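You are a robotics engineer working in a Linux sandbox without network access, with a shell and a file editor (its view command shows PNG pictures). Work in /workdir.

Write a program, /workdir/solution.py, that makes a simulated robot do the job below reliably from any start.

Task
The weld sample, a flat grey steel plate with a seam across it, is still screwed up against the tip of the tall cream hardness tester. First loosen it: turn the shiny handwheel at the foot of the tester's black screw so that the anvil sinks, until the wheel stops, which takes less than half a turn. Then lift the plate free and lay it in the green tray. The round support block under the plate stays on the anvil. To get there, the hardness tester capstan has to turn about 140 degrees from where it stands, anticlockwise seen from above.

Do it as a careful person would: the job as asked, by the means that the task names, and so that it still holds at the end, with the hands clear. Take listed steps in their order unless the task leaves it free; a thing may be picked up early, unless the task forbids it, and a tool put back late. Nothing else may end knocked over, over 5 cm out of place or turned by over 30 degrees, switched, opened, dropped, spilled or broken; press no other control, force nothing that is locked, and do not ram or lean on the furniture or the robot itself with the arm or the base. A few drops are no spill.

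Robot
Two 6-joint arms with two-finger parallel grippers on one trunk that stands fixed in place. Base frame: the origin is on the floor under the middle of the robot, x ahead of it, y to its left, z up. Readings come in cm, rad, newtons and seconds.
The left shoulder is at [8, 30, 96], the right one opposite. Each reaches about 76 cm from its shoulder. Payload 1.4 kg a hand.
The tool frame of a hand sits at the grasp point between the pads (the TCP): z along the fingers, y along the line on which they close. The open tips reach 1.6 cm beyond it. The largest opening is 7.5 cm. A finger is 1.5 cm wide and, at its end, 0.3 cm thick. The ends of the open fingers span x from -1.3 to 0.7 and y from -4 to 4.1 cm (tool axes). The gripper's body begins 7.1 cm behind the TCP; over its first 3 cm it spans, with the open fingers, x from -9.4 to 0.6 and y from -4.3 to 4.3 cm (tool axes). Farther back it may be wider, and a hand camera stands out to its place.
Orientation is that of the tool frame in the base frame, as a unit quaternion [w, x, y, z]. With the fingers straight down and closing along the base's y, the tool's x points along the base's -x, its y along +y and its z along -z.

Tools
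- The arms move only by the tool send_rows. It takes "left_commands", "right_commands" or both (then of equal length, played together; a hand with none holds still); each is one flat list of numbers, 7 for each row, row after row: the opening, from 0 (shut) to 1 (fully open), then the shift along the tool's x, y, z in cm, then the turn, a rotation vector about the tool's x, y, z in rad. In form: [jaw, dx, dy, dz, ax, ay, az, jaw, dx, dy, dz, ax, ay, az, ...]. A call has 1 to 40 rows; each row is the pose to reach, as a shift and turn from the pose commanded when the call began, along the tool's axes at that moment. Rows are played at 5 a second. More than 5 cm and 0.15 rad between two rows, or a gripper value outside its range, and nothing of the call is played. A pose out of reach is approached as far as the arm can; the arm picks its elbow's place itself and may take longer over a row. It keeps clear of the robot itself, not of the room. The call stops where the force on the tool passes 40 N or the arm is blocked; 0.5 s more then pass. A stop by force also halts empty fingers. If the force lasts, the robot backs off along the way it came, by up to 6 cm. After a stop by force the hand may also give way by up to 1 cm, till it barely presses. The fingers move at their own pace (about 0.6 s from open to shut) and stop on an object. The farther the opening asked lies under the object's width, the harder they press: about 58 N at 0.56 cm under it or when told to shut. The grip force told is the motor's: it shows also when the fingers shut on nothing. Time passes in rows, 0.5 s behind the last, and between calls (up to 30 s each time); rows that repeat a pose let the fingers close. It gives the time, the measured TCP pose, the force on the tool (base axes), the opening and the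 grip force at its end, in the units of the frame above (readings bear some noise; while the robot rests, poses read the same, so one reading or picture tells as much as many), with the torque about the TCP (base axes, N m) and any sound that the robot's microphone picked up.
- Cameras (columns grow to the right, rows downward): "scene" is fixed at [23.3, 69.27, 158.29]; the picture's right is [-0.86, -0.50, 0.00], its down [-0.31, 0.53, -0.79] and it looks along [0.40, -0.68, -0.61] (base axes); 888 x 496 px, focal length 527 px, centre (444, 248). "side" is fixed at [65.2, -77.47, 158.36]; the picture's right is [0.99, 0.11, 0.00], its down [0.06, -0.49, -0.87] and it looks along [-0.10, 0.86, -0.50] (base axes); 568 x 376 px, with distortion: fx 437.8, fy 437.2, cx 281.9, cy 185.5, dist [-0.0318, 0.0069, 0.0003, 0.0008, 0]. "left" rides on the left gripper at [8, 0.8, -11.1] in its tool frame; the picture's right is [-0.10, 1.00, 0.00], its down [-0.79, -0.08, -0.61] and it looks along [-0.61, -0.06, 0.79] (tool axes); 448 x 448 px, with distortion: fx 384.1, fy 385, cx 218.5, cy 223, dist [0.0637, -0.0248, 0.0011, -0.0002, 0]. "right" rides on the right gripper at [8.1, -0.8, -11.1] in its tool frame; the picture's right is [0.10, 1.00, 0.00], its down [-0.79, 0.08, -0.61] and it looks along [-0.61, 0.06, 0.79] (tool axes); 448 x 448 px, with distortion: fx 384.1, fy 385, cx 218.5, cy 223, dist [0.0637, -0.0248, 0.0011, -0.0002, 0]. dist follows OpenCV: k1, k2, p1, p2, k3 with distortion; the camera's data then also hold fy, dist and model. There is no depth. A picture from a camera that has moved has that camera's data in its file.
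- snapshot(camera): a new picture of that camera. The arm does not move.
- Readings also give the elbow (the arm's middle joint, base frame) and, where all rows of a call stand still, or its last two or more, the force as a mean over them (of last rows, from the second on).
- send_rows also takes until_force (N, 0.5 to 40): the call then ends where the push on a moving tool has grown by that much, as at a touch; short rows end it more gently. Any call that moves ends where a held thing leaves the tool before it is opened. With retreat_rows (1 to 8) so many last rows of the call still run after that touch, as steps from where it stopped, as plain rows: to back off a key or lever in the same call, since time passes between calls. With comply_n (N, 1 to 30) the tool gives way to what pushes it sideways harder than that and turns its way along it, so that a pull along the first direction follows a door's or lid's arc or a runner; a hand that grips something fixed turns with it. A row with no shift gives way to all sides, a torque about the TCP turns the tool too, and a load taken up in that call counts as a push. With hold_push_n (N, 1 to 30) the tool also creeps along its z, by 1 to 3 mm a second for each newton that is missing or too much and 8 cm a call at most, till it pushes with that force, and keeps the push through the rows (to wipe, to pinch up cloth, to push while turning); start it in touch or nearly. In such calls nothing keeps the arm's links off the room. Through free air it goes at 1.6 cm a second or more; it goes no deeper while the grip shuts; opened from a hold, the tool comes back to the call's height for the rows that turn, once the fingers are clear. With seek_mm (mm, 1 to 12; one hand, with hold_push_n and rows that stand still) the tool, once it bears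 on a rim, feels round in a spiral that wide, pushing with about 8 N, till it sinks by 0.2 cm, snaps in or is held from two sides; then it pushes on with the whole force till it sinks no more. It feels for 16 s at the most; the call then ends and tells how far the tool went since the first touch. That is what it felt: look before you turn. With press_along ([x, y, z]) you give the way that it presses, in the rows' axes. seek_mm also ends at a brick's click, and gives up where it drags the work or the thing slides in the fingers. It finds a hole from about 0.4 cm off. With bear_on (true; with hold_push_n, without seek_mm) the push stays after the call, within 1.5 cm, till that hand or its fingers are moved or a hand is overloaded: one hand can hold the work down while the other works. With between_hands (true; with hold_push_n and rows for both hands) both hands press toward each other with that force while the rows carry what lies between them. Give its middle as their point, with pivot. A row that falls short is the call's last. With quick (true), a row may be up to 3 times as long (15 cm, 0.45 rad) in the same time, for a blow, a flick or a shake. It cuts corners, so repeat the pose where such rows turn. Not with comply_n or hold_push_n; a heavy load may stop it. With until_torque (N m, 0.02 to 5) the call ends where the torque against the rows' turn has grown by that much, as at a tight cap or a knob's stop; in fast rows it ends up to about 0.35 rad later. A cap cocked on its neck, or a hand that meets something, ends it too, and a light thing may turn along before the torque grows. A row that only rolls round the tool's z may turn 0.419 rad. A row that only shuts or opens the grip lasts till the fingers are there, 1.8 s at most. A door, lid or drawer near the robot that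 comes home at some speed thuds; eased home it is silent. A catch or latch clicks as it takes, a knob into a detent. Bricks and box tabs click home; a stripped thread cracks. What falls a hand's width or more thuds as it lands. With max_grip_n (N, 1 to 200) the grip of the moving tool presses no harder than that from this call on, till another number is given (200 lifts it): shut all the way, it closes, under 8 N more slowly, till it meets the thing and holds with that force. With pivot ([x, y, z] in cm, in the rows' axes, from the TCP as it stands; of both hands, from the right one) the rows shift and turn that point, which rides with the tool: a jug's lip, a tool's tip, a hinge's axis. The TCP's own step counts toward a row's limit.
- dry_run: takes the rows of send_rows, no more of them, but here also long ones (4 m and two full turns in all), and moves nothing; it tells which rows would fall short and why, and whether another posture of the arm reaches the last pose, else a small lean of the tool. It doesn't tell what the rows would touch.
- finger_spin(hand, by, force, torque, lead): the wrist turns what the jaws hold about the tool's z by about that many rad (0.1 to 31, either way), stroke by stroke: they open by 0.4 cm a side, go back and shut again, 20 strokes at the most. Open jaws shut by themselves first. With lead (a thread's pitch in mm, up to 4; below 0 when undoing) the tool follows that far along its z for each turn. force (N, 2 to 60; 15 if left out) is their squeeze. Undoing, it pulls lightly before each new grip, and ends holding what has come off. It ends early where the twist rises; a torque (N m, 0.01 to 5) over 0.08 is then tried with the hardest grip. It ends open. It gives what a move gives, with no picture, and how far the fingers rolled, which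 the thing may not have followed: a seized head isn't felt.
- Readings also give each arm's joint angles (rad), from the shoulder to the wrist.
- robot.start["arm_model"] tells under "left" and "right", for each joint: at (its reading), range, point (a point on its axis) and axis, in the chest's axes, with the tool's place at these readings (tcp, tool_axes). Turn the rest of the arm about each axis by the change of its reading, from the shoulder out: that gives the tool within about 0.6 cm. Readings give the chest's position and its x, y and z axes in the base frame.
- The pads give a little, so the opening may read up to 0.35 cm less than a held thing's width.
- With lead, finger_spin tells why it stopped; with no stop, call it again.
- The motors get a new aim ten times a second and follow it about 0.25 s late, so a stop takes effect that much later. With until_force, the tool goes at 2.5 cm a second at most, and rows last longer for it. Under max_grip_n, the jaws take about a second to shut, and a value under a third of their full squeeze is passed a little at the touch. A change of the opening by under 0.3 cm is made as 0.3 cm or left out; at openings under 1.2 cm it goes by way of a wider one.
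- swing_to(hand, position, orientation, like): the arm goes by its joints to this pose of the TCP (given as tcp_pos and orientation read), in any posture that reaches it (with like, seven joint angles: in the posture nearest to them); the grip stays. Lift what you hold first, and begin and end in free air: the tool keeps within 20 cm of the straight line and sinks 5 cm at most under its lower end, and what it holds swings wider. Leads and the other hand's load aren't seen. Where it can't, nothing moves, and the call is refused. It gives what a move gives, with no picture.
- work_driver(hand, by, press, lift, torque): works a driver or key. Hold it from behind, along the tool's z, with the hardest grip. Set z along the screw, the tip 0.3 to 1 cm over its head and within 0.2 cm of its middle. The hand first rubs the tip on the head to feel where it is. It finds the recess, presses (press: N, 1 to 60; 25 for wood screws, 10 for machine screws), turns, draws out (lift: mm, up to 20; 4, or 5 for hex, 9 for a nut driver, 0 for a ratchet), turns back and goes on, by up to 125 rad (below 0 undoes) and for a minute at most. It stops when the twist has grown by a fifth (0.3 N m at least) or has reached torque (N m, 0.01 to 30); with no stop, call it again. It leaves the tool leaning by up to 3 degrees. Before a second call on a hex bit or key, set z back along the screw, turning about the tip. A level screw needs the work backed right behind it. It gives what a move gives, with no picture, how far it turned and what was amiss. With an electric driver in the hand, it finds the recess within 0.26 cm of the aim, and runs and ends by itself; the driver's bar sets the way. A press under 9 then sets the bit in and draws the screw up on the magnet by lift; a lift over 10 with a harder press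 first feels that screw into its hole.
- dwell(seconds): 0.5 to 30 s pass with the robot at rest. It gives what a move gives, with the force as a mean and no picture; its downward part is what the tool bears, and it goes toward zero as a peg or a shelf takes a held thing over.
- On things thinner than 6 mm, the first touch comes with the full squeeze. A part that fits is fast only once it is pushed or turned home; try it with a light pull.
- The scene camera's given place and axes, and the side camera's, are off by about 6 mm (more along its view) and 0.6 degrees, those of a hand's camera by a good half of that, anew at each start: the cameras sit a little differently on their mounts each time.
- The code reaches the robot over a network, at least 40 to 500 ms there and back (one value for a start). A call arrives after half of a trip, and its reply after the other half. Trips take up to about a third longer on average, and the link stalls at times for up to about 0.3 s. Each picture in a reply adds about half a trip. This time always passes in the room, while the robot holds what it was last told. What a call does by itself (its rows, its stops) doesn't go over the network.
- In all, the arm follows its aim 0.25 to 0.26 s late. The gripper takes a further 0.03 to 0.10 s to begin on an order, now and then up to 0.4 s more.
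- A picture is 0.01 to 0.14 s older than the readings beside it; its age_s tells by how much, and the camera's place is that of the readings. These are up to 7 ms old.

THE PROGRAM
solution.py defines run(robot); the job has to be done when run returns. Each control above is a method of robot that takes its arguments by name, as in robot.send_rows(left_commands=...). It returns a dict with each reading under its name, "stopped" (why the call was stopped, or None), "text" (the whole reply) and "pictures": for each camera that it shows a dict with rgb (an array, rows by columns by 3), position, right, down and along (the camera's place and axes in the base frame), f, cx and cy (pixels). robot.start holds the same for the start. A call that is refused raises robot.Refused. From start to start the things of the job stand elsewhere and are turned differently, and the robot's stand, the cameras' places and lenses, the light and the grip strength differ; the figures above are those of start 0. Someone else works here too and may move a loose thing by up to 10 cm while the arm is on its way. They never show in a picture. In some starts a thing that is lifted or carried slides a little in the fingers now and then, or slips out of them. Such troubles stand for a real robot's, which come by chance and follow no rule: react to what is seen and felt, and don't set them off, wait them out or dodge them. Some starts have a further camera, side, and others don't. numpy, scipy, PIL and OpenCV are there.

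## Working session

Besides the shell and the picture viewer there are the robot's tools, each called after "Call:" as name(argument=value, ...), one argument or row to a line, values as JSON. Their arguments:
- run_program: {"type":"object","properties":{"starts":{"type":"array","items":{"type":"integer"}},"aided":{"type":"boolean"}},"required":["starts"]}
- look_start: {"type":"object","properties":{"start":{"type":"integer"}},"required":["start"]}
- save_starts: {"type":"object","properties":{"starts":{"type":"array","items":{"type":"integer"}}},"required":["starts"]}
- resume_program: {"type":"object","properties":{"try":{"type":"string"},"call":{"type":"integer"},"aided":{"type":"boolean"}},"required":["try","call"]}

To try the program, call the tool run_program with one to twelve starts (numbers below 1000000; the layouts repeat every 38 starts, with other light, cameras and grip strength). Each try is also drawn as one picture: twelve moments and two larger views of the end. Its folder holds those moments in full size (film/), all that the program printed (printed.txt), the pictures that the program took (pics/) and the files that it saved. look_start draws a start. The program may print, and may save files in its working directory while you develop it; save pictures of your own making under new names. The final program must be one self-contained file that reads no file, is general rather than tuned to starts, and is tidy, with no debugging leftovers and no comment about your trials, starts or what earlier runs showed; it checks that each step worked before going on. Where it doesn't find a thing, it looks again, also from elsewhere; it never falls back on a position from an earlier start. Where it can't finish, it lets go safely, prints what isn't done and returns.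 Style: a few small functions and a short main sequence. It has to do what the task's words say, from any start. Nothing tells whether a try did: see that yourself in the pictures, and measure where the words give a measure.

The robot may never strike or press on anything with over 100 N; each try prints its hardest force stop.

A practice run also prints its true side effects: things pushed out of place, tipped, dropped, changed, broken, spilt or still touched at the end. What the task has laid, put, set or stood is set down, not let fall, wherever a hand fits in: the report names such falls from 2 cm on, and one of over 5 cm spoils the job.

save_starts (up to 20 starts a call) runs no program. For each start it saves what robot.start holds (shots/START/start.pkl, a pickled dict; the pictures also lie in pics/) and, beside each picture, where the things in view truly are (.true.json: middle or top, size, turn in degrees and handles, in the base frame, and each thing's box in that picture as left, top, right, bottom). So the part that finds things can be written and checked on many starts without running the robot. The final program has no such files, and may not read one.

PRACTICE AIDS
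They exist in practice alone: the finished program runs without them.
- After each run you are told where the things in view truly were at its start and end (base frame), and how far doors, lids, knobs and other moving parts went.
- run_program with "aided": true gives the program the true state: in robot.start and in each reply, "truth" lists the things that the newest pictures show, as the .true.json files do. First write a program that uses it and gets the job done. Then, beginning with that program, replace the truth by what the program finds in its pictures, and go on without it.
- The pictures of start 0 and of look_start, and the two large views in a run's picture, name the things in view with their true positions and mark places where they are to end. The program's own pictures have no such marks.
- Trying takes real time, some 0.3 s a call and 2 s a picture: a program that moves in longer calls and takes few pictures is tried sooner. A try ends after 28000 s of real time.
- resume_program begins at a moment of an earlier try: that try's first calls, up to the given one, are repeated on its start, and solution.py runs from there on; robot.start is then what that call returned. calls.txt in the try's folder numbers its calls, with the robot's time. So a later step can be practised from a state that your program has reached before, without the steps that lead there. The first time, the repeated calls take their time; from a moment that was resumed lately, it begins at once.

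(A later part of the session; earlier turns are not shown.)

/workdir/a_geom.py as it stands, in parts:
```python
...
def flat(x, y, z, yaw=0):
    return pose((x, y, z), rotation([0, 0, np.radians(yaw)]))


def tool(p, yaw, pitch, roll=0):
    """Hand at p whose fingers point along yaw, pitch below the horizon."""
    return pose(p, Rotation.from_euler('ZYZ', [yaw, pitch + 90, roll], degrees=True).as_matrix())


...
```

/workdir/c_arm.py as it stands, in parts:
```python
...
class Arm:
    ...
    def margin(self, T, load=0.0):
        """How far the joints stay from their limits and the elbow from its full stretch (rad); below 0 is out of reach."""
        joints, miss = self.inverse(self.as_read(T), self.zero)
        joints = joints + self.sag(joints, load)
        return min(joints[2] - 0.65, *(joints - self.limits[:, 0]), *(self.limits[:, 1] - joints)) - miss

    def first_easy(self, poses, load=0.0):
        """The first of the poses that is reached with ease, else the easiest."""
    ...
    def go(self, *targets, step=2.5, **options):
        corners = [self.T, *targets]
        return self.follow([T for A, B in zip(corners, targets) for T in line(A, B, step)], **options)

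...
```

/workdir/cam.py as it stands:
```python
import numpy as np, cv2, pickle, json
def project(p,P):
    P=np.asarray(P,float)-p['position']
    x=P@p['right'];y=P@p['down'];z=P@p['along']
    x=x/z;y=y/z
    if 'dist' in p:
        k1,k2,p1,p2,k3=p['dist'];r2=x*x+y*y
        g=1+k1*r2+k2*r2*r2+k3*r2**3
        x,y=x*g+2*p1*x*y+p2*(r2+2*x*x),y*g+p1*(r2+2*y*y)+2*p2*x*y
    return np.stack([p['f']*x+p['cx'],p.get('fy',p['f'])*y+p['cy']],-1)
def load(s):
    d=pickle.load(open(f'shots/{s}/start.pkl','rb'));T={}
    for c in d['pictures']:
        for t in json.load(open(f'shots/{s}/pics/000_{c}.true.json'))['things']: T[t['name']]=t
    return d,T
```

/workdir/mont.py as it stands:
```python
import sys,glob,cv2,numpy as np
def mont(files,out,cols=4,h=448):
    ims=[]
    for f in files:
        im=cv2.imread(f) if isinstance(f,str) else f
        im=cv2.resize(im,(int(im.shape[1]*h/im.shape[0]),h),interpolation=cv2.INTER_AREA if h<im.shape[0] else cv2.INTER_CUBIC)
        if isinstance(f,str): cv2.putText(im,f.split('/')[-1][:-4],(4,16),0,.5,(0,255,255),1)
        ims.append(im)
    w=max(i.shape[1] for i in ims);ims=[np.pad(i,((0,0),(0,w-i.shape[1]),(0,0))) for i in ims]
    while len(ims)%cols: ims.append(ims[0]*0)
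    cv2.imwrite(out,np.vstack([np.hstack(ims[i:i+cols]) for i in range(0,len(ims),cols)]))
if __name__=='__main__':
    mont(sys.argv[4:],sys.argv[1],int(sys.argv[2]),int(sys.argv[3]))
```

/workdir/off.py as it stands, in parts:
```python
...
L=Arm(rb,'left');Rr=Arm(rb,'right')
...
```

```bash
cd /workdir && cat c_arm.py && cat d_find.py
```

```text
# ---------------------------------------------------------------- arms

class Arm:
    """One arm. `read` is the tool's pose as the motors tell it, `T` as it truly is, `aim` as last commanded."""

    JOINTS = [0, 1, 3, 4, 5, 6]
    STIFFNESS = np.array([80, 80, 80, 10, 10, 10])                      # N m / rad
    FRICTION = np.array([0.007, 0.012, 0.012, 0.008, 0.008, 0.008])     # rad by which a joint trails
    WRIST = shift(-4.4, 0, -24)                                         # most of the play lies here

    def __init__(self, robot, side):
        self.robot, self.side, start = robot, side, robot.start
        model = start['arm_model'][side]
        self.zero, self.limits, self.points, axes = (np.array(model[k])[self.JOINTS] for k in ('at', 'range', 'point', 'axis'))
        self.axes = axes / norm(axes, axis=1, keepdims=True)
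        self.chest = pose(start['chest position'], np.array(start['chest axes']).T)
        self.tcp = pose(model['tcp'], Rotation.from_matrix(np.array(model['tool_axes']).T).as_matrix())
        self.shoulder = at(self.chest, self.points[1])
        self.take(start)
        self.aim = self.home = self.read
        self.mount = inv(self.read) @ camera_pose(start['pictures'][side])
        self.opening, self.error = FULL_OPENING, np.zeros(6)

    def take(self, reply):
        orientation = Rotation.from_quat(np.roll(reply[self.side + '_orientation'], -1))
        self.read = pose(reply[self.side + '_tcp_pos'], orientation.as_matrix())
        self.width = reply[self.side + '_width']
        self.joints = np.array(reply[self.side + '_joint angles'])[self.JOINTS]

    @property
    def T(self):
        return moved(self.read @ self.WRIST, self.error) @ inv(self.WRIST)

    def forward(self, joints):
        """Tool pose and Jacobian."""
        T, axes, points = self.chest, [], []
        for axis, point, turn in zip(self.axes, self.points, joints - self.zero):
            axes.append(T[:3, :3] @ axis)
            points.append(at(T, point))
            T = T @ turned_about(point, rotation(axis * turn))
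        T = T @ self.tcp
        return T, np.c_[np.cross(axes, T[:3, 3] - points), axes].T

    def inverse(self, T, joints):
        """Joint angles for a pose as read, and how far they miss it."""
        weights = np.array([1, 1, 1, 20, 20, 20])
        for _ in range(30):
            reached, J = self.forward(joints)
            miss, J = gap(reached, T) * weights, J * weights[:, None]
            if norm(miss) < 0.02:
                break
            step = np.linalg.solve(J.T @ J + np.eye(6), J.T @ miss)
            joints = np.clip(joints + step * min(1, 0.5 / np.abs(step).max()), *self.limits.T)
        return joints, norm(miss)

    def as_read(self, T):
        return moved(T @ self.WRIST, -self.error) @ inv(self.WRIST)

    def sag(self, joints, load):
        """By how much the joints give way to a load (N) in the hand."""
        return self.forward(joints)[1][2] * load / 100 / self.STIFFNESS

    def margin(self, T, load=0.0):
        """How far the joints stay from their limits and the elbow from its full stretch (rad); below 0 is out of reach."""
        joints, miss = self.inverse(self.as_read(T), self.zero)
        joints = joints + self.sag(joints, load)
        return min(joints[2] - 0.65, *(joints - self.limits[:, 0]), *(self.limits[:, 1] - joints)) - miss

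    def first_easy(self, poses, load=0.0):
        """The first of the poses that is reached with ease, else the easiest."""
        margins = []
        for T in poses:
            margins.append(self.margin(T, load))
            if margins[-1] > 0.07:
                break
        return poses[np.argmax(margins)]

    def eased(self, T):
        """T with the fingers leaned away from the shoulder as far as it takes to reach it with ease."""
        axis = np.cross(T[:3, 3] - self.shoulder, [0, 0, 1])
        return self.first_easy([moved(T, np.r_[0, 0, 0, axis / norm(axis) * lean]) for lean in np.arange(0, 0.6, 0.05)])

    def follow(self, poses, load=0.0, trim=0.0, **options):
        """Go through true poses, leading the joints by their friction and by their sag under a load (N).

        Returns why the move was stopped, or None.
        """
        joints, lead, aims = self.inverse(self.read, self.joints)[0], 0, [self.aim]
        for T, weight in zip(poses, np.broadcast_to(load, len(poses))):
            last, joints = joints, self.inverse(self.as_read(T), joints)[0]
            lead = np.clip(lead + 2 * (joints - last), -self.FRICTION, self.FRICTION)
            led = np.clip(joints + lead + self.sag(joints, weight) + trim, *self.limits.T)
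            aims += line(aims[-1], self.forward(led)[0], 4.8, 0.145)
        for first in range(1, len(aims), 40):
            batch = aims[first:first + 40]
            rows = [[self.opening / FULL_OPENING, *gap(np.eye(4), inv(self.aim) @ aim)] for aim in batch]
            reply = self.robot.send_rows(**{self.side + '_commands': np.ravel(rows).tolist()}, **options)
            self.take(reply)
            self.aim = self.read if reply['stopped'] else batch[-1]
            if reply['stopped']:
                return reply['stopped']

    def go(self, *targets, step=2.5, **options):
        corners = [self.T, *targets]
        return self.follow([T for A, B in zip(corners, targets) for T in line(A, B, step)], **options)

    def settle(self, T, step=2.5, load=0.0, tolerance=0.25):
        """Go to T and take out what the joints' friction leaves."""
        self.go(T, step=step, load=load)
        trim = 0
        for _ in range(3):
            if norm(gap(self.T, T)[:3]) < tolerance:
                break
            trim = trim + 0.4 * (self.inverse(self.as_read(T), self.joints)[0] - self.inverse(self.read, self.joints)[0])
            self.follow([T], load, trim)

    def park(self):
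        self.go(self.eased(shift(-6, np.copysign(6, self.shoulder[1]), 14) @ self.home))

    def grip(self, opening):
        self.opening = opening
        self.take(self.robot.send_rows(**{self.side + '_commands': [opening / FULL_OPENING] + [0.0] * 6}))

    def holds_plate(self):
        return self.opening == 0 and abs(self.width - PLATE_WIDTH) < 0.5

    def view(self):
        """Picture of the hand's camera with the fingers left out."""
        view = View(self.robot.snapshot(camera=self.side)['pictures'][self.side])
        self.read = view.T @ inv(self.mount)
        view.T = self.T @ self.mount
        finger = np.array([(0.5, 0, 1.7), (0.5, 0.4, 1.7), (-0.9, 0, 1.7), (0.7, 2.2, -4), (0.7, 2.5, -6.5), (0.7, 0, -6.5),
                           (-9.4, 0, -6.5)]) + [0, self.width / 2, 0]
        for part in finger, finger * [1, -1, 1], Box((-9, -4.5, -8), (0.7, 4.5, -5.8)).corners:
            view.blank(at(self.T, part))
        return view

    def correct(self, seen, true):
        """A thing that lies at `true` was seen at `seen`: put the difference down to the arm."""
        self.error = gap(self.read @ self.WRIST, true @ inv(seen) @ self.T @ self.WRIST)



# ---------------------------------------------------------------- finding the things

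def search(view, shape, guesses, reach=40):
    """Pose of a shape that stands upright at a known height near one of the guesses. Returns it and the matched share."""
    maps, trials = view.edge_maps(reach), []
    for T in guesses:
        middle = at(T, shape.middle)
        score, move = slide(maps, *shape.outline(view, T)[1:], reach)
        if score > 0:
            spot = view.project(middle)
            trials.append((score, pose(view.on_level(spot + move, middle[2]) - view.on_level(spot, middle[2])) @ T))
    trials = [T for _, T in sorted(trials, key=lambda trial: -trial[0])[:4]] or guesses[:1]
    T, _, share = max((refine(view, shape, T, T, [3, 3, 0.1, 0.005, 0.005, 0.1]) for T in trials), key=lambda r: r[1])
    return T, share


def green(view):
    r, g, b = np.moveaxis(cv2.blur(view.rgb, (3, 3)).astype(float), -1, 0)
    return ((g > 1.25 * r + 6) & (g > 1.08 * b + 4)).astype(np.uint8) * view.free


def bench_edge(view, tester):
    """The bench's front edge is the straight line before the tester where light turns to dark: its strength, yaw and distance."""
    depth, side = np.meshgrid(np.arange(14, 45, 0.2), np.arange(-60, 20.0), indexing='ij')
    light, trials = np.log(view.rgb.astype(np.float32).mean(-1) + 10), []
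    for yaw in np.arange(-15, 15.1):
        frame = flat(*tester[:2, 3], BENCH, yaw)
        front_face_seen = at(inv(frame), view.T[:3, 3])[0] < -depth
        pixels = view.project(at(frame, np.dstack([-depth, side, -2.5 * front_face_seen]))).astype(np.float32)
        strip = cv2.remap(light, pixels, None, cv2.INTER_LINEAR, borderMode=cv2.BORDER_REPLICATE)
        on_top = (strip[:-4] > np.median(strip[:40]) - 0.3) & view.sees(pixels[2:-2])
        drop = (np.tanh((strip[:-4] - strip[4:]) / 0.4) * on_top).mean(1)
        trials.append((drop.max(), yaw, depth[drop.argmax() + 2, 0]))
    return max(trials)


def spot_tray(view):
    """The tray is the largest green patch over the bench within the arms' reach. Returns its pose and the matched share."""
    patch = green(view) * view.silhouette(Box((40, -75, BENCH), (85, 50, BENCH + 6)).corners)
    count, labels, stats, centres = cv2.connectedComponentsWithStats(cv2.dilate(patch, np.ones((9, 9), np.uint8)))
    if count < 2:
        return None, 0
    largest = 1 + stats[1:, cv2.CC_STAT_AREA].argmax()
    x, y, _ = view.on_level(centres[largest], BENCH + 3)
    view = view.only(labels == largest)
    T, _ = search(view, TRAY, [flat(x, y, BENCH, yaw) for yaw in range(-90, 90, 10)])
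    inside, patch = view.silhouette(at(T, TRAY.parts[0].corners)), patch * view.free
    return T, (inside * patch).sum() / (inside.sum() + 5 * (patch > inside).sum() + 1)


def match_tray(view, tray):
    """Move the tray over the bench till its silhouette covers the green pixels. Returns its pose and the overlap."""
    patch = green(view)

    def overlap(T):
        inside = view.silhouette(at(T, TRAY.parts[0].all_edges[::3, :3])) & view.free
        return np.count_nonzero(inside & patch) / (np.count_nonzero(inside | patch) + 1)

    for step in 3, 1.5, 0.7, 0.7, 0.3:
        moves = np.array(list(product(range(-3, 4), range(-3, 4), [0], (-3, 0, 3)))) * step
        tray = tray @ flat(*max(moves, key=lambda move: overlap(tray @ flat(*move)) - 0.002 * norm(move)))
    return tray, overlap(tray)


def peg_angle(view, tester):
    """Angle at which the black peg's upper end stands out most from its surroundings, and by how much."""
    def silhouette(part):
        return view.silhouette(at(tester, part.edges(np.array([99, 0, 0]))[:, :3]))

    light, trials = np.log(view.rgb.astype(np.float32).mean(-1) + 10), []
    clear = view.free > silhouette(Cylinder(1.9, 101, 112))
    for angle in range(90, 300):
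        end = silhouette(peg_shape(angle, 103.5))
        inside, around = clear & (end > 0), clear & (cv2.dilate(end, np.ones((7, 7), np.uint8)) > silhouette(peg_shape(angle)))
        if inside.any() and around.any():
            trials.append(((light[around].mean() - light[inside].mean()) * inside.sum() / end.sum(), angle))
    return max(trials, default=(0, None))[::-1]


def spot_tester(view):
    return search(view, tester_shape(), [flat(x, y, 0) for x in (66, 76, 86) for y in range(-30, 41, 10)])


def spot_plate(view):
    """The plate on the bench. It is also tried a little higher and lower, as the camera may be tilted."""
    places = [(x, y) for x in range(48, 73, 8) for y in range(-52, 45, 8) if view.sees(view.project(np.array([x, y, BENCH])))]
    guesses = [flat(x, y, BENCH + z, yaw) for (x, y), z, yaw in product(places, (0, -2.5, 2.5), range(-90, 90, 12))]
    T, share = search(view, PLATE, guesses) if guesses else (None, 0)
    return share and flat(*T[:2, 3], BENCH, heading(T[:, 0])), share


def find(robot, arms, name, spot, enough, pitch=70):
    """Look with the fixed cameras, then with the given hands from over the bench's edge. Returns the pose and the view."""
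    def views():
        for camera in 'scene', 'side':
            if camera in robot.start['pictures']:
                yield View(robot.snapshot(camera=camera)['pictures'][camera])
        for arm in arms:
            for share_of_the_way in 0.8, 0.2:
                arm.go(arm.eased(tool((42, share_of_the_way * arm.home[1, 3], 110), 0, pitch)))
                yield arm.view()
            arm.park()

    for view in views():
        T, share = spot(view)
        if share > enough:
            return T, view
    raise Unfinished(f'the {name} was not found')
```

```bash
cd /workdir && cat e_steps.py && cat dbg.py && cat off.py && cat show.sh build.sh
```

```text
# ---------------------------------------------------------------- the handwheel

def align(arm, shape, T, enough=0.42):
    """Measure the arm's error on a thing that lies at T. Returns the picture, or None if the thing does not show."""
    view = arm.view()
    seen, share = fit(view, shape, [T])
    if share > enough:
        arm.correct(seen, T)
        view.T = arm.T @ arm.mount
        return view


def read_wheel(left, tester, sink, sides):
    """Angle of the wheel's peg, from the first of the sides (yaws) from which it stands out."""
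    for yaw in sides:
        left.go(tester @ flat(0, 0, 0, yaw) @ tool((-23, 0, 113), 0, 37))
        view = align(left, tester_shape(sink), tester)
        angle, contrast = peg_angle(view, tester) if view else (None, 0)
        if contrast > 0.55:
            return angle
    raise Unfinished('the handwheel and its peg were not found')


def sweep_peg(left, tester, angle):
    """Wipe the peg across the front of the screw with the pad of the open left finger.

    The hand is rolled so that its camera clears the tester's foot.
    """
    def pad_at(side):
        return tester @ flat(0, 0, 0, -25) @ tool((-5.1, side, 103.2), 0, 0, -35) @ shift(-0.6, -FULL_OPENING / 2)

    first = pad_at(peg_at(angle + 25)[1] + 2.6)
    left.go(shift(z=2) @ first @ shift(z=-9))
    align(left, tester_shape(0, angle), tester)
    left.settle(first, step=1.5, tolerance=0.5)
    left.go(pad_at(-7.5), step=0.5)
    left.go(shift(y=1.5) @ left.T, shift(y=1.5, z=2) @ left.T @ shift(z=-8))


def push_peg(left, tester, angle, stop):
    """Push the peg round to the wheel's stop with the notch between the fingertips."""
    straight = heading(at(inv(tester), left.shoulder) * -1)

    def behind(angle):
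        return tester @ tool(peg_at(angle, 103.6), straight + 0.2 * (angle - stop), 2, -35) @ shift(0.3, 0, -2.4)

    left.go(shift(z=4) @ behind(angle) @ shift(z=-9))
    align(left, tester_shape(SINK, angle), tester)
    left.grip(1.3)
    left.go(behind(angle) @ shift(z=-4))
    left.settle(behind(angle) @ shift(z=-2), tolerance=0.4)
    if not left.go(*map(behind, np.linspace(angle, stop - 5, 12)), step=0.8):
        left.follow([shift(x) @ behind(stop) for x in np.arange(0, 2.1, 0.4)], until_force=20)
    left.follow([left.T])
    left.grip(2.6)
    left.go(left.T @ shift(z=-6), shift(-3, 0, 3) @ left.T @ shift(z=-6))
    left.grip(FULL_OPENING)


def loosen(left, tester):
    start = angle = read_wheel(left, tester, 0, (-8, 12, -35))
    for _ in range(6):
        pushed = angle > 180
        if pushed:
            push_peg(left, tester, min(angle, start + TURN - 10), start + TURN)
        else:
            sweep_peg(left, tester, angle)
        angle = read_wheel(left, tester, SINK, (-38, -8, 12))
        if pushed and angle > start + TURN - 8:
            return
    raise Unfinished(f'the handwheel turned only {angle - start} degrees and is not at its stop')


# ---------------------------------------------------------------- the plate

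def from_above(pitch):
    """The hand in the frame of the plate that it takes from above."""
    return tool((0, 0, 0.9), 0, pitch) @ shift(0.3, 0, -1.5)


def strain(arm, T):
    """Cost of a pose: the degrees by which the hand has to lean, and much more where that does not help."""
    easy = arm.eased(T)
    return np.degrees(norm(gap(T, easy)[3:])) + 200 * max(0, -arm.margin(easy))


def plan_laying(arm, pitch, tray):
    """Cost and turn of the easiest way to lay the plate in the tray."""
    return min((strain(arm, tray @ flat(0, 0, 2, half + skew) @ from_above(pitch)) + 0.8 * abs(skew), half + skew)
               for half, skew in product((0, 180), (0, -7, 7, -14, 14)))


def plan(arms, places, tray):
    """The easiest way into the tray from any of these places of the plate, each with its own cost: arm, pitch, place."""
    ways = []
    for arm, pitch in product(arms, (60, 55, 50, 45)):
        laying = plan_laying(arm, pitch, tray)[0] + 0.3 * (60 - pitch)
        for cost, plate in places if laying < 60 else []:
            picking = 100 * max(0, 0.15 - arm.margin(shift(z=2) @ plate @ from_above(pitch)))
            ways.append((cost + picking + laying, arm, pitch, plate))
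    if not ways or min(way[0] for way in ways) > 100:
        raise Unfinished('no hand reaches both the plate and the tray')
    return min(ways, key=lambda way: way[0])[1:]


def level_at(left, place):
    """The left hand with the plate at a place on the bench, its fingers as level as the laden wrist allows."""
    return left.first_easy([place @ tool((-0.8, 0, 0.4), 0, pitch) for pitch in range(-4, 30, 3)], PLATE_WEIGHT)


def resting_places(left, tester, edge, tray):
    """Free places on the bench with their costs, so near its edge that the camera under level fingers hangs beside it."""
    sides, places = at(inv(tester) @ tray, TRAY.parts[0].corners)[:, 1], []
    for y, yaw in product(range(-34, 9, 2), (0, 15)):
        place, room = tester @ flat(5.2 - edge, y, BENCH, yaw), y - sides.max()
        if room > 10:
            hand = level_at(left, place)
            if left.margin(hand, PLATE_WEIGHT) > 0:
                places.append((-25 * hand[2, 2] + 0.4 * max(0, 18 - room) - 0.05 * y + 0.1 * yaw, place))
    return places


def ease(A, B, rows):
    return [moved(A, gap(A, B) * (1 - np.cos(np.pi * k / rows)) / 2) for k in range(1, rows + 1)]


def grip_on_anvil(left, tester):
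    """Take the plate by its long sides, as near its middle as the arm reaches. Returns how far the middle lies ahead."""
    def level(x):
        return tester @ tool((x, 0, 118.9), 0, -12)

    for _ in range(3):
        for x in -15, -10.5:
            left.settle(level(x), tolerance=0.5)
            align(left, tester_shape(SINK), tester)
        left.settle(level(-10.5), tolerance=0.15)
        left.settle(left.first_easy([level(x) for x in np.arange(-3, -5.1, -0.5)]), step=1)
        left.grip(0)
        if left.holds_plate():
            return -2.2 - at(inv(tester), left.T[:3, 3])[0]
        left.grip(FULL_OPENING)
    raise Unfinished('the plate could not be gripped')


def take_out(left, tester, place):
    """Draw the plate out and set it down on the bench, in one move, as the wrist cannot bear it at rest. Returns its place."""
    reach = grip_on_anvil(left, tester)
    way = [left.T] * 2 + ease(left.T, shift(-15, 0, 0.3) @ left.T, 11)
    for back in 0, 1.5, 3:
        down = level_at(left, shift(-back) @ place)
        way += ease(way[-1], shift(z=12) @ down, 13) + ease(shift(z=12) @ down, down, 10) + [down] * 4
        left.follow(way, [3.5, 7] + [8.5] * (len(way) - 6) + [6, 3, 0, 0])
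        if not left.holds_plate() or left.T[2, 3] < BENCH + 4.5:
            break
        way = [left.T] * 2
    plate = flat(*left.T[:2, 3], BENCH, heading(left.T[:, 1]) - 90) @ shift(reach)
    left.grip(FULL_OPENING)
    left.go(shift(-2, 0, 5) @ down, shift(-7, 0, 14) @ down)
    left.park()
    return plate


def pick(arm, plate, pitch):
    """Grip the plate on the bench. Tells whether the hand has it."""
    grasp = plate @ from_above(pitch)
    arm.go(arm.eased(shift(z=4) @ grasp @ shift(z=-14)))
    for back in 9, 3:
        arm.settle(arm.eased(grasp @ shift(z=-back)), tolerance=0.5)
        if not align(arm, PLATE, plate, 0.5):
            return False
    arm.settle(grasp @ shift(z=-3), tolerance=0.15)
    arm.go(shift(z=-0.7) @ grasp, step=0.6)
    arm.grip(0)
    return arm.holds_plate()


def over_tray(robot, arm, pitch, tray):
    """Lift the plate and bring it over the tray, which may have been moved. Returns the tray's pose, or None."""
    hand = inv(flat(*(arm.T @ inv(from_above(pitch)))[:2, 3], BENCH, heading(arm.T[:, 1]) - 90)) @ arm.T
    way, loads = [arm.T] + ease(arm.T, arm.eased(shift(z=10) @ arm.T), 9), [4]
    for _ in range(4):
        cost, turn = plan_laying(arm, pitch, tray)
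        if cost > 30:
            return None
        aside = tray @ flat(0, 0, 10, turn) @ shift(y=3.5 if arm.side == 'right' else -3.5) @ from_above(pitch)
        way += ease(way[-1], arm.eased(aside), int(norm(gap(way[-1], aside)[:3]) / 2) + 3)
        arm.follow(way, loads + [PLATE_WEIGHT] * (len(way) - 1))
        if not arm.holds_plate():
            return None
        view = arm.view()
        view.blank(at(arm.T @ inv(hand), SLAB.corners), 12)
        seen, overlap = match_tray(view, tray)
        if overlap < 0.8:
            tray = find(robot, [], 'tray', spot_tray, 0.4)[0]
        elif norm(gap(seen, tray)[:3]) < 2:
            return seen
        else:
            tray = seen
        way, loads = [arm.T], [PLATE_WEIGHT]


def lay_down(arm, down):
    """Lower the plate till it rests and let go. Tells whether it came all the way down."""
    above = arm.eased(shift(z=9) @ down)
    arm.settle(above, load=PLATE_WEIGHT, tolerance=0.7)
    way = line(arm.T, shift(z=-0.7) @ arm.eased(down), 0.7)
    arm.follow(way + way[-1:] * 3, [PLATE_WEIGHT] * len(way) + [5, 2, 0])
    if arm.holds_plate() and arm.T[2, 3] > down[2, 3] + 2.5:
        arm.go(above, step=1, load=PLATE_WEIGHT)
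        return False
    return True


def let_go(arm):
    """Open only a little and lift the hand straight off, as the fingers fill the tray's width."""
    arm.grip(max(arm.width, PLATE_WIDTH) + 0.17)
    arm.go(arm.eased(shift(z=10) @ arm.T), step=1)
    arm.grip(FULL_OPENING)


def lies_in_tray(arm, tray):
    arm.go(arm.eased(flat(*tray[:3, 3], heading(tray[:3, 3] - arm.shoulder)) @ tool((-9, 0, 15), 0, 68)))
    view = arm.view()
    tray, overlap = match_tray(view, tray)
    middle = view.silhouette(at(tray, Box((-3, -0.5, 1.9), (3, 0.5, 2)).corners)) & view.free
    return overlap > 0.5 and 2 * np.count_nonzero(middle & green(view)) < np.count_nonzero(middle)


def run(robot):
    left, right = arms = Arm(robot, 'left'), Arm(robot, 'right')
    tester, view = find(robot, arms, 'tester', spot_tester, 0.4, 35)
    _, yaw, edge = bench_edge(view, tester)
    tester = flat(*tester[:2, 3], 0, yaw)
    right.park()
    left.park()
    loosen(left, tester)
    tray, _ = find(robot, [right], 'tray', spot_tray, 0.45)
    arm, pitch, place = plan(arms, resting_places(left, tester, edge, tray), tray)
    plate = take_out(left, tester, place)
    if pick(arm, plate, pitch):
        tray = over_tray(robot, arm, pitch, tray)
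        lay_down(arm, tray @ flat(0, 0, 0.4, plan_laying(arm, pitch, tray)[1]) @ from_above(pitch))
        let_go(arm)
        print('in tray', lies_in_tray(arm, tray))
    arm.park()


import pickle
np.set_printoptions(precision=1,suppress=True,linewidth=200)
LOG=[]
def ypr(R):
    e=Rotation.from_matrix(R[:3,:3]).as_euler('ZYZ',degrees=True);e[1]-=90;return e.round()
def draw(view,shape,T,k=1):
    im=view.rgb[...,::-1].copy();im[view.free==0]=im[view.free==0]//2+[40,0,0]
    im=cv2.resize(im,None,fx=k,fy=k,interpolation=cv2.INTER_CUBIC)
    P,uv,n=shape.outline(view,T)
    for q in uv[view.sees(uv)]: cv2.circle(im,tuple(np.round(q*k+(k-1)/2).astype(int)),1,(0,0,255),-1)
    return im
def truth(r,name):
    for t in r.get('truth',[]):
        if t['name']==name: return t
def tell(r):
    o=[]
    for t in r.get('truth',[]):
        if t['name']=='weld sample': o+=['plate',t['centre'],t['yaw'],t['tilt']]
        if t['name']=='hardness tester capstan': o+=['peg',round(270-t['now'],1)]
        if t['name']=='tested tray': o+=['tray',t['centre'][:2],t['yaw']]
    if o: print('    truth',*o)
class Spy:
    def __init__(s,robot): s.robot=robot;s.start=robot.start;s.Refused=robot.Refused;s.last=robot.start;s.n=0
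    def send_rows(s,**k): s.n+=1;s.last=s.robot.send_rows(**k);s.rows=max(len(v) for n,v in k.items() if n.endswith('commands'))//7;return s.last
    def snapshot(s,**k): s.n+=1;s.shot=s.robot.snapshot(**k);return s.shot
def snap(robot,cam='scene'):
    r=robot.snapshot(camera=cam);tell(r);return r
_follow,_grip,_view,_fit,_correct=Arm.follow,Arm.grip,Arm.view,fit,Arm.correct
def d_follow(s,poses,*a,**k):
    st=_follow(s,poses,*a,**k);r=s.robot.last;g=gap(s.read,s.aim)
    snd=[l[:60] for l in r['text'].split('\n') if not l.startswith(('left','right','chest','clock','truth','stop'))]
    print(f"#{s.robot.n} {s.side[0]}{s.robot.rows}",s.T[:3,3],ypr(s.T),'e',gap(poses[-1],s.T)[:3],'lag %.1f'%norm(g[:3]),'F',np.array(r[s.side+'_ft_force']).round(),'w',s.width,'sl %.2f'%(s.joints[2]-.24),(st or '').replace('stopped in row','STOP').replace(' hand)',')')[:72],*snd)
    return st
def d_grip(s,w):
    if s.opening==0: snap(s.robot)
    if w==2.6: s.view();tell(s.robot.shot)
    _grip(s,w);r=s.robot.last;print(f"#{s.robot.n} grip",w,s.width,r[s.side+'_gripper_force'],(r['stopped'] or '')[:80])
def d_view(s):
    v=_view(s);v.reply=s.robot.shot;v.n=s.robot.n;return v
def d_fit(view,shape,guesses,*a,**k):
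    T,f=_fit(view,shape,guesses,*a,**k);m=shift(*shape.middle);g=gap(guesses[0]@m,T@m);n=getattr(view,'n',0)
    print(f'#{n} fit %.2f'%f,g[:3],np.degrees(g[3:]))
    cv2.imwrite(f'fit{n:03d}.png',draw(view,shape,T))
    if hasattr(view,'reply'):
        LOG.append(dict(n=n,reply=view.reply,cam=view.T,free=np.packbits(view.free),guesses=guesses,T=T,share=f,parts=len(shape.parts)));pickle.dump(LOG,open('log.pkl','wb'))
    return T,f
Arm.follow,Arm.grip,Arm.view,fit=d_follow,d_grip,d_view,d_fit

_peg,_find,_plan,_edge,_run=peg_angle,find,plan,bench_edge,run
def peg_angle(view,T):
    a,c=_peg(view,T);print('peg',a,'%.2f'%c,end=' ');tell(view.reply);return a,c
def find(robot,arms,name,*a):
    T,v=_find(robot,arms,name,*a);print('FOUND',name,T[:3,3],ypr(T@tool((0,0,0),0,0))[0]);tell(robot.shot);return T,v
def plan(*a):
    r=_plan(*a);print('PLAN',r[0].side,r[1],r[2][:2,3],round(heading(r[2][:,0])));return r
def bench_edge(*a):
    r=_edge(*a);print('edge',np.array(r));return r
_match=match_tray
def match_tray(view,tray):
    T,o=_match(view,tray);print('#%d match %.2f'%(view.n,o),(inv(tray)@T)[:2,3],round(heading((inv(tray)@T)[:,0]),1),end='');tell(view.reply)
    im=draw(view,TRAY,T);im[green(view)>0,1]+=25;cv2.imwrite(f'fit{view.n:03d}.png',im)
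    LOG.append(dict(n=view.n,reply=view.reply,cam=view.T,free=np.packbits(view.free),guesses=[tray],T=T,share=o,parts=2));pickle.dump(LOG,open('log.pkl','wb'))
    return T,o
def run(robot):
    robot=Spy(robot)
    try: _run(robot)
    finally: snap(robot);print('.\n'*0+' '*3000)
import os,json,glob
for f in ['a_geom.py','b_vision.py','c_arm.py','d_find.py','e_steps.py','dbg.py']:
    if os.path.exists(f): exec(open(f).read())
fit=_fit
from cam import load
from mont import mont
class Rb: pass
rb=Rb();rb.start=load(11)[0]
L=Arm(rb,'left');Rr=Arm(rb,'right')
def picfile(f):
    d=json.load(open(f[:-4]+'.json'));d['rgb']=cv2.imread(f)[...,::-1];return d
#!/bin/bash
d=$(ls -d runs/* | tail -${1:-1} | head -1); sed -e 's/stopped in row/STOP/' -e 's/([a-z]* hand): //' -e 's/(the readings.*//' -e 's/plate \[7[27].0, [0-9]*.0, 11[89].[0-9]\] -\?180.0 0//' -e 's/  */ /g' $d/printed.txt | cut -c1-190
#!/bin/bash
cat a_geom.py b_vision.py c_arm.py $(ls d_find.py e_steps.py 2>/dev/null) "$@" > solution.py
```

```bash
cd /workdir && cat > t14.py <<'E'
exec(open('off.py').read())
for piv in [(74.2,5),(74.2,10),(74.2,15),(74.2,20),(74.2,25),(79.2,5),(79.2,10),(79.2,15),(79.2,20),(79.2,25)]:
    tester=flat(*piv,0)
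    out=[]
    for yaw in (-38,-30,-25,-8,12):
        ms=[]
        for x,z,p in [(-23,113,37),(-24,112,35),(-24,110,30),(-23,109,27),(-25,108,22)]:
            ms.append('%5.2f'%L.margin(tester @ flat(0,0,0,yaw) @ tool((x,0,z),0,p)))
        out.append(f'{yaw}: '+' '.join(ms))
    print(piv,' | '.join(out))
for s in range(20):
    t=json.load(open(glob.glob(f'shots/{s}/pics/*scene.true.json')[0]))
    t=t if isinstance(t,list) else t.get('things',t)
    print(s,[(x['name'][:12],x.get('centre') or x.get('pivot'),x.get('yaw')) for x in t if x['name'] in('weld sample','tested tray')], 'side' in load(s)[0]['pictures'])
E
python3 t14.py
```

```text
(74.2, 5) -38:  0.18  0.41  0.70  0.79  0.95 | -30:  0.38  0.58  0.83  0.91  1.16 | -25:  0.44  0.62  0.89  0.97  1.20 | -8:  0.34  0.55  0.81  0.90  1.12 | 12: -3.77 -2.14  0.05  0.25  0.55
(74.2, 10) -38:  0.16  0.38  0.67  0.77  0.84 | -30:  0.41  0.60  0.84  0.94  1.07 | -25:  0.50  0.67  0.91  1.01  1.17 | -8:  0.50  0.68  0.93  1.01  1.16 | 12: -0.73  0.03  0.41  0.54  0.68
(74.2, 15) -38:  0.06  0.30  0.61  0.71  0.73 | -30:  0.39  0.58  0.83  0.92  0.94 | -25:  0.51  0.67  0.93  1.01  1.09 | -8:  0.59  0.77  1.01  1.08  1.09 | 12:  0.13  0.35  0.65  0.75  0.74
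(74.2, 20) -38: -0.22  0.13  0.48  0.61  0.62 | -30:  0.32  0.51  0.77  0.87  0.82 | -25:  0.47  0.65  0.89  0.98  0.96 | -8:  0.65  0.82  1.05  1.13  1.05 | 12:  0.37  0.55  0.81  0.90  0.85
(74.2, 25) -38: -1.92 -0.25  0.29  0.43  0.53 | -30:  0.17  0.39  0.67  0.77  0.70 | -25:  0.38  0.56  0.82  0.91  0.83 | -8:  0.67  0.83  1.06  1.14  1.04 | 12:  0.51  0.68  0.92  1.01  0.97
(79.2, 5) -38: -1.44 -0.09  0.37  0.48  0.79 | -30: -0.12  0.25  0.57  0.66  0.95 | -25:  0.03  0.32  0.64  0.73  1.00 | -8: -0.11  0.25  0.58  0.68  0.95 | 12: -5.92 -4.45 -1.14 -0.27  0.31
(79.2, 10) -38: -1.53 -0.15  0.34  0.47  0.76 | -30: -0.05  0.26  0.59  0.69  0.96 | -25:  0.12  0.38  0.68  0.77  1.03 | -8:  0.17  0.42  0.71  0.80  1.06 | 12: -3.78 -1.94  0.10  0.27  0.58
(79.2, 15) -38: -1.92 -0.57  0.26  0.40  0.69 | -30: -0.09  0.23  0.57  0.67  0.93 | -25:  0.14  0.39  0.69  0.78  1.03 | -8:  0.30  0.53  0.78  0.88  1.13 | 12: -1.39 -0.04  0.40  0.52  0.79
(79.2, 20) -38: -2.54 -1.96  0.09  0.26  0.57 | -30: -0.33  0.14  0.50  0.61  0.84 | -25:  0.09  0.34  0.65  0.74  0.98 | -8:  0.38  0.58  0.83  0.93  1.17 | 12: -0.05  0.26  0.58  0.68  0.91
(79.2, 25) -38: -4.53 -3.59 -0.51  0.01  0.38 | -30: -1.48 -0.06  0.38  0.50  0.75 | -25: -0.07  0.24  0.57  0.67  0.87 | -8:  0.40  0.60  0.85  0.94  1.18 | 12:  0.17  0.42  0.71  0.80  1.02
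0 [('weld sample', [77.0, 20.0, 119.2], -180.0), ('tested tray', [59.8, -6.0, 89.0], -23.0)] True
1 [('weld sample', [72.0, 5.0, 119.2], -180.0), ('tested tray', [56.9, -39.2, 89.0], 179.0)] True
2 [('weld sample', [72.0, 5.0, 119.2], -180.0), ('tested tray', [56.9, -36.8, 89.0], 179.0)] True
3 [('weld sample', [72.0, 25.0, 119.2], -180.0), ('tested tray', [56.9, -19.6, 89.0], 179.0)] True
4 [('weld sample', [72.0, 5.0, 119.2], -180.0), ('tested tray', [51.9, -28.0, 89.0], -78.0)] True
5 [('weld sample', [77.0, 20.0, 119.2], -180.0), ('tested tray', [56.1, -13.7, 89.0], 90.0)] True
6 [('weld sample', [72.0, 5.0, 119.2], -180.0), ('tested tray', [56.9, -35.3, 89.0], 179.0)] True
7 [('weld sample', [72.0, 5.0, 119.2], -180.0), ('tested tray', [56.9, -31.8, 89.0], 179.0)] True
8 [('weld sample', [72.0, 15.0, 119.2], -180.0), ('tested tray', [56.9, -19.6, 89.0], 179.0)] True
9 [('weld sample', [77.0, 20.0, 119.2], -180.0), ('tested tray', [61.9, -26.9, 89.0], 179.0)] True
10 [('weld sample', [72.0, 20.0, 119.2], -180.0), ('tested tray', [53.6, -15.9, 89.0], 87.0)] True
11 [('weld sample', [72.0, 5.0, 119.2], -180.0), ('tested tray', [55.1, -22.4, 89.0], 91.0)] True
12 [('weld sample', [77.0, 20.0, 119.2], -180.0), ('tested tray', [61.9, -14.8, 89.0], 179.0)] True
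13 [('weld sample', [77.0, 25.0, 119.2], -180.0), ('tested tray', [61.9, -20.6, 89.0], 179.0)] True
14 [('weld sample', [77.0, 20.0, 119.2], -180.0), ('tested tray', [61.9, -20.2, 89.0], 179.0)] True
15 [('weld sample', [77.0, 20.0, 119.2], -180.0), ('tested tray', [61.9, -20.1, 89.0], 179.0)] True
16 [('weld sample', [72.0, 5.0, 119.2], -180.0), ('tested tray', [56.9, -29.0, 89.0], 179.0)] True
17 [('weld sample', [77.0, 20.0, 119.2], -180.0), ('tested tray', [61.9, -23.4, 89.0], 179.0)] True
18 [('weld sample', [72.0, 5.0, 119.2], -180.0), ('tested tray', [53.5, -24.2, 89.0], 179.0)] True
19 [('weld sample', [72.0, 5.0, 119.2], -180.0), ('tested tray', [56.9, -32.9, 89.0], 179.0)] True
```

```bash
cd /workdir && python3 - <<'E'
s=open('e_steps.py').read()
s=s.replace("""        left.go(tester @ flat(0, 0, 0, yaw) @ tool((-23, 0, 113), 0, 37))
""","""        left.go(left.first_easy([tester @ flat(0, 0, 0, yaw) @ tool((-24, 0, 113 - k), 0, 37 - 2.4 * k) for k in range(7)]))
""")
s=s.replace("(-38, -8, 12)","(-33, -8, 12)")
open('e_steps.py','w').write(s)
E
./build.sh dbg.py && python3 -c "import solution" && echo ok
```

```text
ok
```

Call:
run_program(
  starts=[0,4,13],
  aided=true,
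)

```text
start 0: the program ran to its end; ended at 132 s after 79 calls; force stops 1, the hardest at 40 N; side effects: none; picture: runs/013_start0/film.png
truly, at the start (base frame, cm): hardness tester capstan middle [79.1, 20.1, 100.2], turned to 140.4 degrees (shut 0.0, open 1260.0); weld sample middle [77.0, 20.0, 119.2], turned -180.0 degrees; tested tray inside top [59.8, -6.0, 86.4], turned -23.0 degrees; spring plunger middle [65.8, -33.0, 87.8], turned -90.0 degrees; yellow plunger pin middle [65.8, -33.0, 90.4], slid to -0.0 (shut 0.0, open 1.8); spring plunger middle [65.8, -26.0, 87.8], turned -90.0 degrees; red plunger pin middle [65.8, -26.0, 90.4], slid to -0.0 (shut 0.0, open 1.8); spring plunger middle [65.8, -19.0, 87.8], turned -90.0 degrees; blue plunger pin middle [65.8, -19.0, 90.4], slid to -0.0 (shut 0.0, open 1.8); tested tray middle [59.8, -6.0, 89.0], turned -23.0 degrees; rubber test block middle [61.2, -57.0, 87.2], turned -90.0 degrees; rubber test block middle [61.2, -64.5, 87.2], turned -90.0 degrees; hardness tester anvil middle [79.2, 20.0, 108.3], slid to 0.39 (shut 0.0, open 3.5)
truly, at the end (base frame, cm): hardness tester capstan middle [79.2, 19.9, 100.2], turned to -0.0 degrees (shut 0.0, open 1260.0); weld sample middle [59.9, -7.6, 87.2], turned 168.0 degrees; tested tray inside top [59.8, -6.3, 86.4], turned -23.0 degrees; yellow plunger pin middle [65.8, -33.0, 90.4], slid to -0.0 (shut 0.0, open 1.8); spring plunger middle [65.8, -33.0, 87.8], turned -90.0 degrees; red plunger pin middle [65.8, -26.0, 90.4], slid to -0.0 (shut 0.0, open 1.8); spring plunger middle [65.8, -26.0, 87.8], turned -90.0 degrees; rubber test block middle [61.2, -57.0, 87.2], turned -90.0 degrees; blue plunger pin middle [65.8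, -19.0, 90.4], slid to -0.0 (shut 0.0, open 1.8); spring plunger middle [65.8, -19.0, 87.8], turned -90.0 degrees; rubber test block middle [61.2, -64.5, 87.2], turned -90.0 degrees; tested tray middle [59.8, -6.3, 89.0], turned -23.0 degrees
truly, parts that move: hardness tester capstan turns from 0 (shut) to 1260 (open) degrees: 140.4 at the start, -0 to 140.4 on the way, -0 at the end; yellow plunger pin slides from 0 (shut) to 18 (open) mm: -0 at the start, -0 to -0 on the way, -0 at the end; red plunger pin slides from 0 (shut) to 18 (open) mm: -0 at the start, -0 to -0 on the way, -0 at the end; blue plunger pin slides from 0 (shut) to 18 (open) mm: -0 at the start, -0 to -0 on the way, -0 at the end; hardness tester anvil slides from 0 (shut) to 35 (open) mm: 3.9 at the start, -0 to 3.9 on the way, -0 at the end; hardness tester indenter slides from 0 (shut) to 6 (open) mm: -0 at the start, -0 to -0 on the way, -0 at the end; hardness tester power button slides from 0 (shut) to 3 (open) mm: -0 at the start, -0 to -0 on the way, -0 at the end; hardness tester start button slides from 0 (shut) to 3 (open) mm: -0 at the start, -0 to -0 on the way, -0 at the end

start 4: the program ran to its end; ended at 125 s after 69 calls; force stops 0; side effects: none; picture: runs/013_start4/film.png
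truly, at the start (base frame, cm): hardness tester capstan middle [74.1, 5.1, 100.2], turned to 140.4 degrees (shut 0.0, open 1260.0); weld sample middle [72.0, 5.0, 119.2], turned -180.0 degrees; tested tray inside top [51.9, -28.0, 86.4], turned -78.0 degrees; tested tray middle [51.9, -28.0, 89.0], turned -78.0 degrees; spring plunger middle [56.2, -47.4, 87.8], turned -90.0 degrees; blue plunger pin middle [56.2, -47.4, 90.4], slid to -0.0 (shut 0.0, open 1.8); hardness test block middle [64.7, -28.4, 87.5], turned -90.0 degrees; spring plunger middle [56.2, -54.4, 87.8], turned -90.0 degrees; red plunger pin middle [56.2, -54.4, 90.4], slid to -0.0 (shut 0.0, open 1.8); spring plunger middle [56.2, -61.4, 87.8], turned -90.0 degrees; yellow plunger pin middle [56.2, -61.4, 90.4], slid to -0.0 (shut 0.0, open 1.8); hardness test block middle [73.2, -28.4, 87.5], turned -90.0 degrees
truly, at the end (base frame, cm): hardness tester capstan middle [74.2, 4.9, 100.2], turned to -0.0 degrees (shut 0.0, open 1260.0); weld sample middle [51.7, -29.1, 87.2], turned 97.0 degrees; tested tray inside top [51.9, -28.0, 86.4], turned -78.0 degrees; tested tray middle [51.9, -28.0, 89.0], turned -78.0 degrees; blue plunger pin middle [56.2, -47.4, 90.4], slid to -0.0 (shut 0.0, open 1.8); spring plunger middle [56.2, -47.4, 87.8], turned -90.0 degrees; red plunger pin middle [56.2, -54.4, 90.4], slid to -0.0 (shut 0.0, open 1.8); spring plunger middle [56.2, -54.4, 87.8], turned -90.0 degrees; yellow plunger pin middle [56.2, -61.4, 90.4], slid to -0.0 (shut 0.0, open 1.8); spring plunger middle [56.2, -61.4, 87.8], turned -90.0 degrees; hardness test block middle [64.7, -28.4, 87.5], turned -90.0 degrees
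truly, parts that move: hardness tester capstan turns from 0 (shut) to 1260 (open) degrees: 140.4 at the start, -0 to 140.4 on the way, -0 at the end; blue plunger pin slides from 0 (shut) to 18 (open) mm: -0 at the start, -0 to -0 on the way, -0 at the end; red plunger pin slides from 0 (shut) to 18 (open) mm: -0 at the start, -0 to -0 on the way, -0 at the end; yellow plunger pin slides from 0 (shut) to 18 (open) mm: -0 at the start, -0 to -0 on the way, -0 at the end; hardness tester anvil slides from 0 (shut) to 35 (open) mm: 3.9 at the start, -0 to 3.9 on the way, -0 at the end; hardness tester power button slides from 0 (shut) to 3 (open) mm: -0 at the start, -0 to -0 on the way, -0 at the end; hardness tester start button slides from 0 (shut) to 3 (open) mm: -0 at the start, -0 to -0 on the way, -0 at the end; hardness tester indenter slides from 0 (shut) to 6 (open) mm: -0 at the start, -0 to -0 on the way, -0 at the end

start 13: the program ran to its end; ended at 115 s after 70 calls; force stops 0; side effects: none; picture: runs/013_start13/film.png
truly, at the start (base frame, cm): hardness tester capstan middle [79.1, 25.1, 100.2], turned to 140.4 degrees (shut 0.0, open 1260.0); weld sample middle [77.0, 25.0, 119.2], turned -180.0 degrees; tested tray inside top [61.9, -20.6, 86.4], turned 179.0 degrees; spring plunger middle [61.2, -30.4, 87.8], turned -90.0 degrees; blue plunger pin middle [61.2, -30.4, 90.4], slid to -0.0 (shut 0.0, open 1.8); spring plunger middle [61.2, -37.4, 87.8], turned -90.0 degrees; red plunger pin middle [61.2, -37.4, 90.4], slid to -0.0 (shut 0.0, open 1.8); tested tray middle [61.9, -20.6, 89.0], turned 179.0 degrees; spring plunger middle [61.2, -44.4, 87.8], turned -90.0 degrees; yellow plunger pin middle [61.2, -44.4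, 90.4], slid to -0.0 (shut 0.0, open 1.8); rubber test block middle [61.2, -52.0, 87.2], turned -90.0 degrees; hardness test block middle [69.7, -11.4, 87.5], turned -90.0 degrees; hardness test block middle [78.2, -11.4, 87.5], turned -90.0 degrees; hardness tester anvil middle [79.2, 25.0, 108.3], slid to 0.39 (shut 0.0, open 3.5)
truly, at the end (base frame, cm): hardness tester capstan middle [79.2, 24.9, 100.2], turned to -0.0 degrees (shut 0.0, open 1260.0); weld sample middle [60.4, -20.7, 87.2], turned 175.0 degrees; tested tray inside top [61.9, -20.4, 86.4], turned 178.0 degrees; red plunger pin middle [61.2, -37.4, 90.4], slid to -0.0 (shut 0.0, open 1.8); yellow plunger pin middle [61.2, -44.4, 90.4], slid to -0.0 (shut 0.0, open 1.8); spring plunger middle [61.2, -37.4, 87.8], turned -90.0 degrees; blue plunger pin middle [61.2, -30.4, 90.4], slid to -0.0 (shut 0.0, open 1.8); spring plunger middle [61.2, -44.4, 87.8], turned -90.0 degrees; spring plunger middle [61.2, -30.4, 87.8], turned -90.0 degrees; rubber test block middle [61.2, -52.0, 87.2], turned -90.0 degrees; tested tray middle [61.9, -20.4, 89.0], turned 178.0 degrees; rubber test block middle [61.2, -67.0, 87.2], turned -90.0 degrees
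truly, parts that move: hardness tester capstan turns from 0 (shut) to 1260 (open) degrees: 140.4 at the start, -0 to 140.4 on the way, -0 at the end; blue plunger pin slides from 0 (shut) to 18 (open) mm: -0 at the start, -0 to -0 on the way, -0 at the end; red plunger pin slides from 0 (shut) to 18 (open) mm: -0 at the start, -0 to -0 on the way, -0 at the end; yellow plunger pin slides from 0 (shut) to 18 (open) mm: -0 at the start, -0 to -0 on the way, -0 at the end; hardness tester anvil slides from 0 (shut) to 35 (open) mm: 3.9 at the start, -0 to 3.9 on the way, -0 at the end; hardness tester indenter slides from 0 (shut) to 6 (open) mm: -0 at the start, -0 to -0 on the way, -0 at the end; hardness tester power button slides from 0 (shut) to 3 (open) mm: -0 at the start, -0 to -0 on the way, -0 at the end; hardness tester start button slides from 0 (shut) to 3 (open) mm: -0 at the start, -0 to -0 on the way, -0 at the end
```

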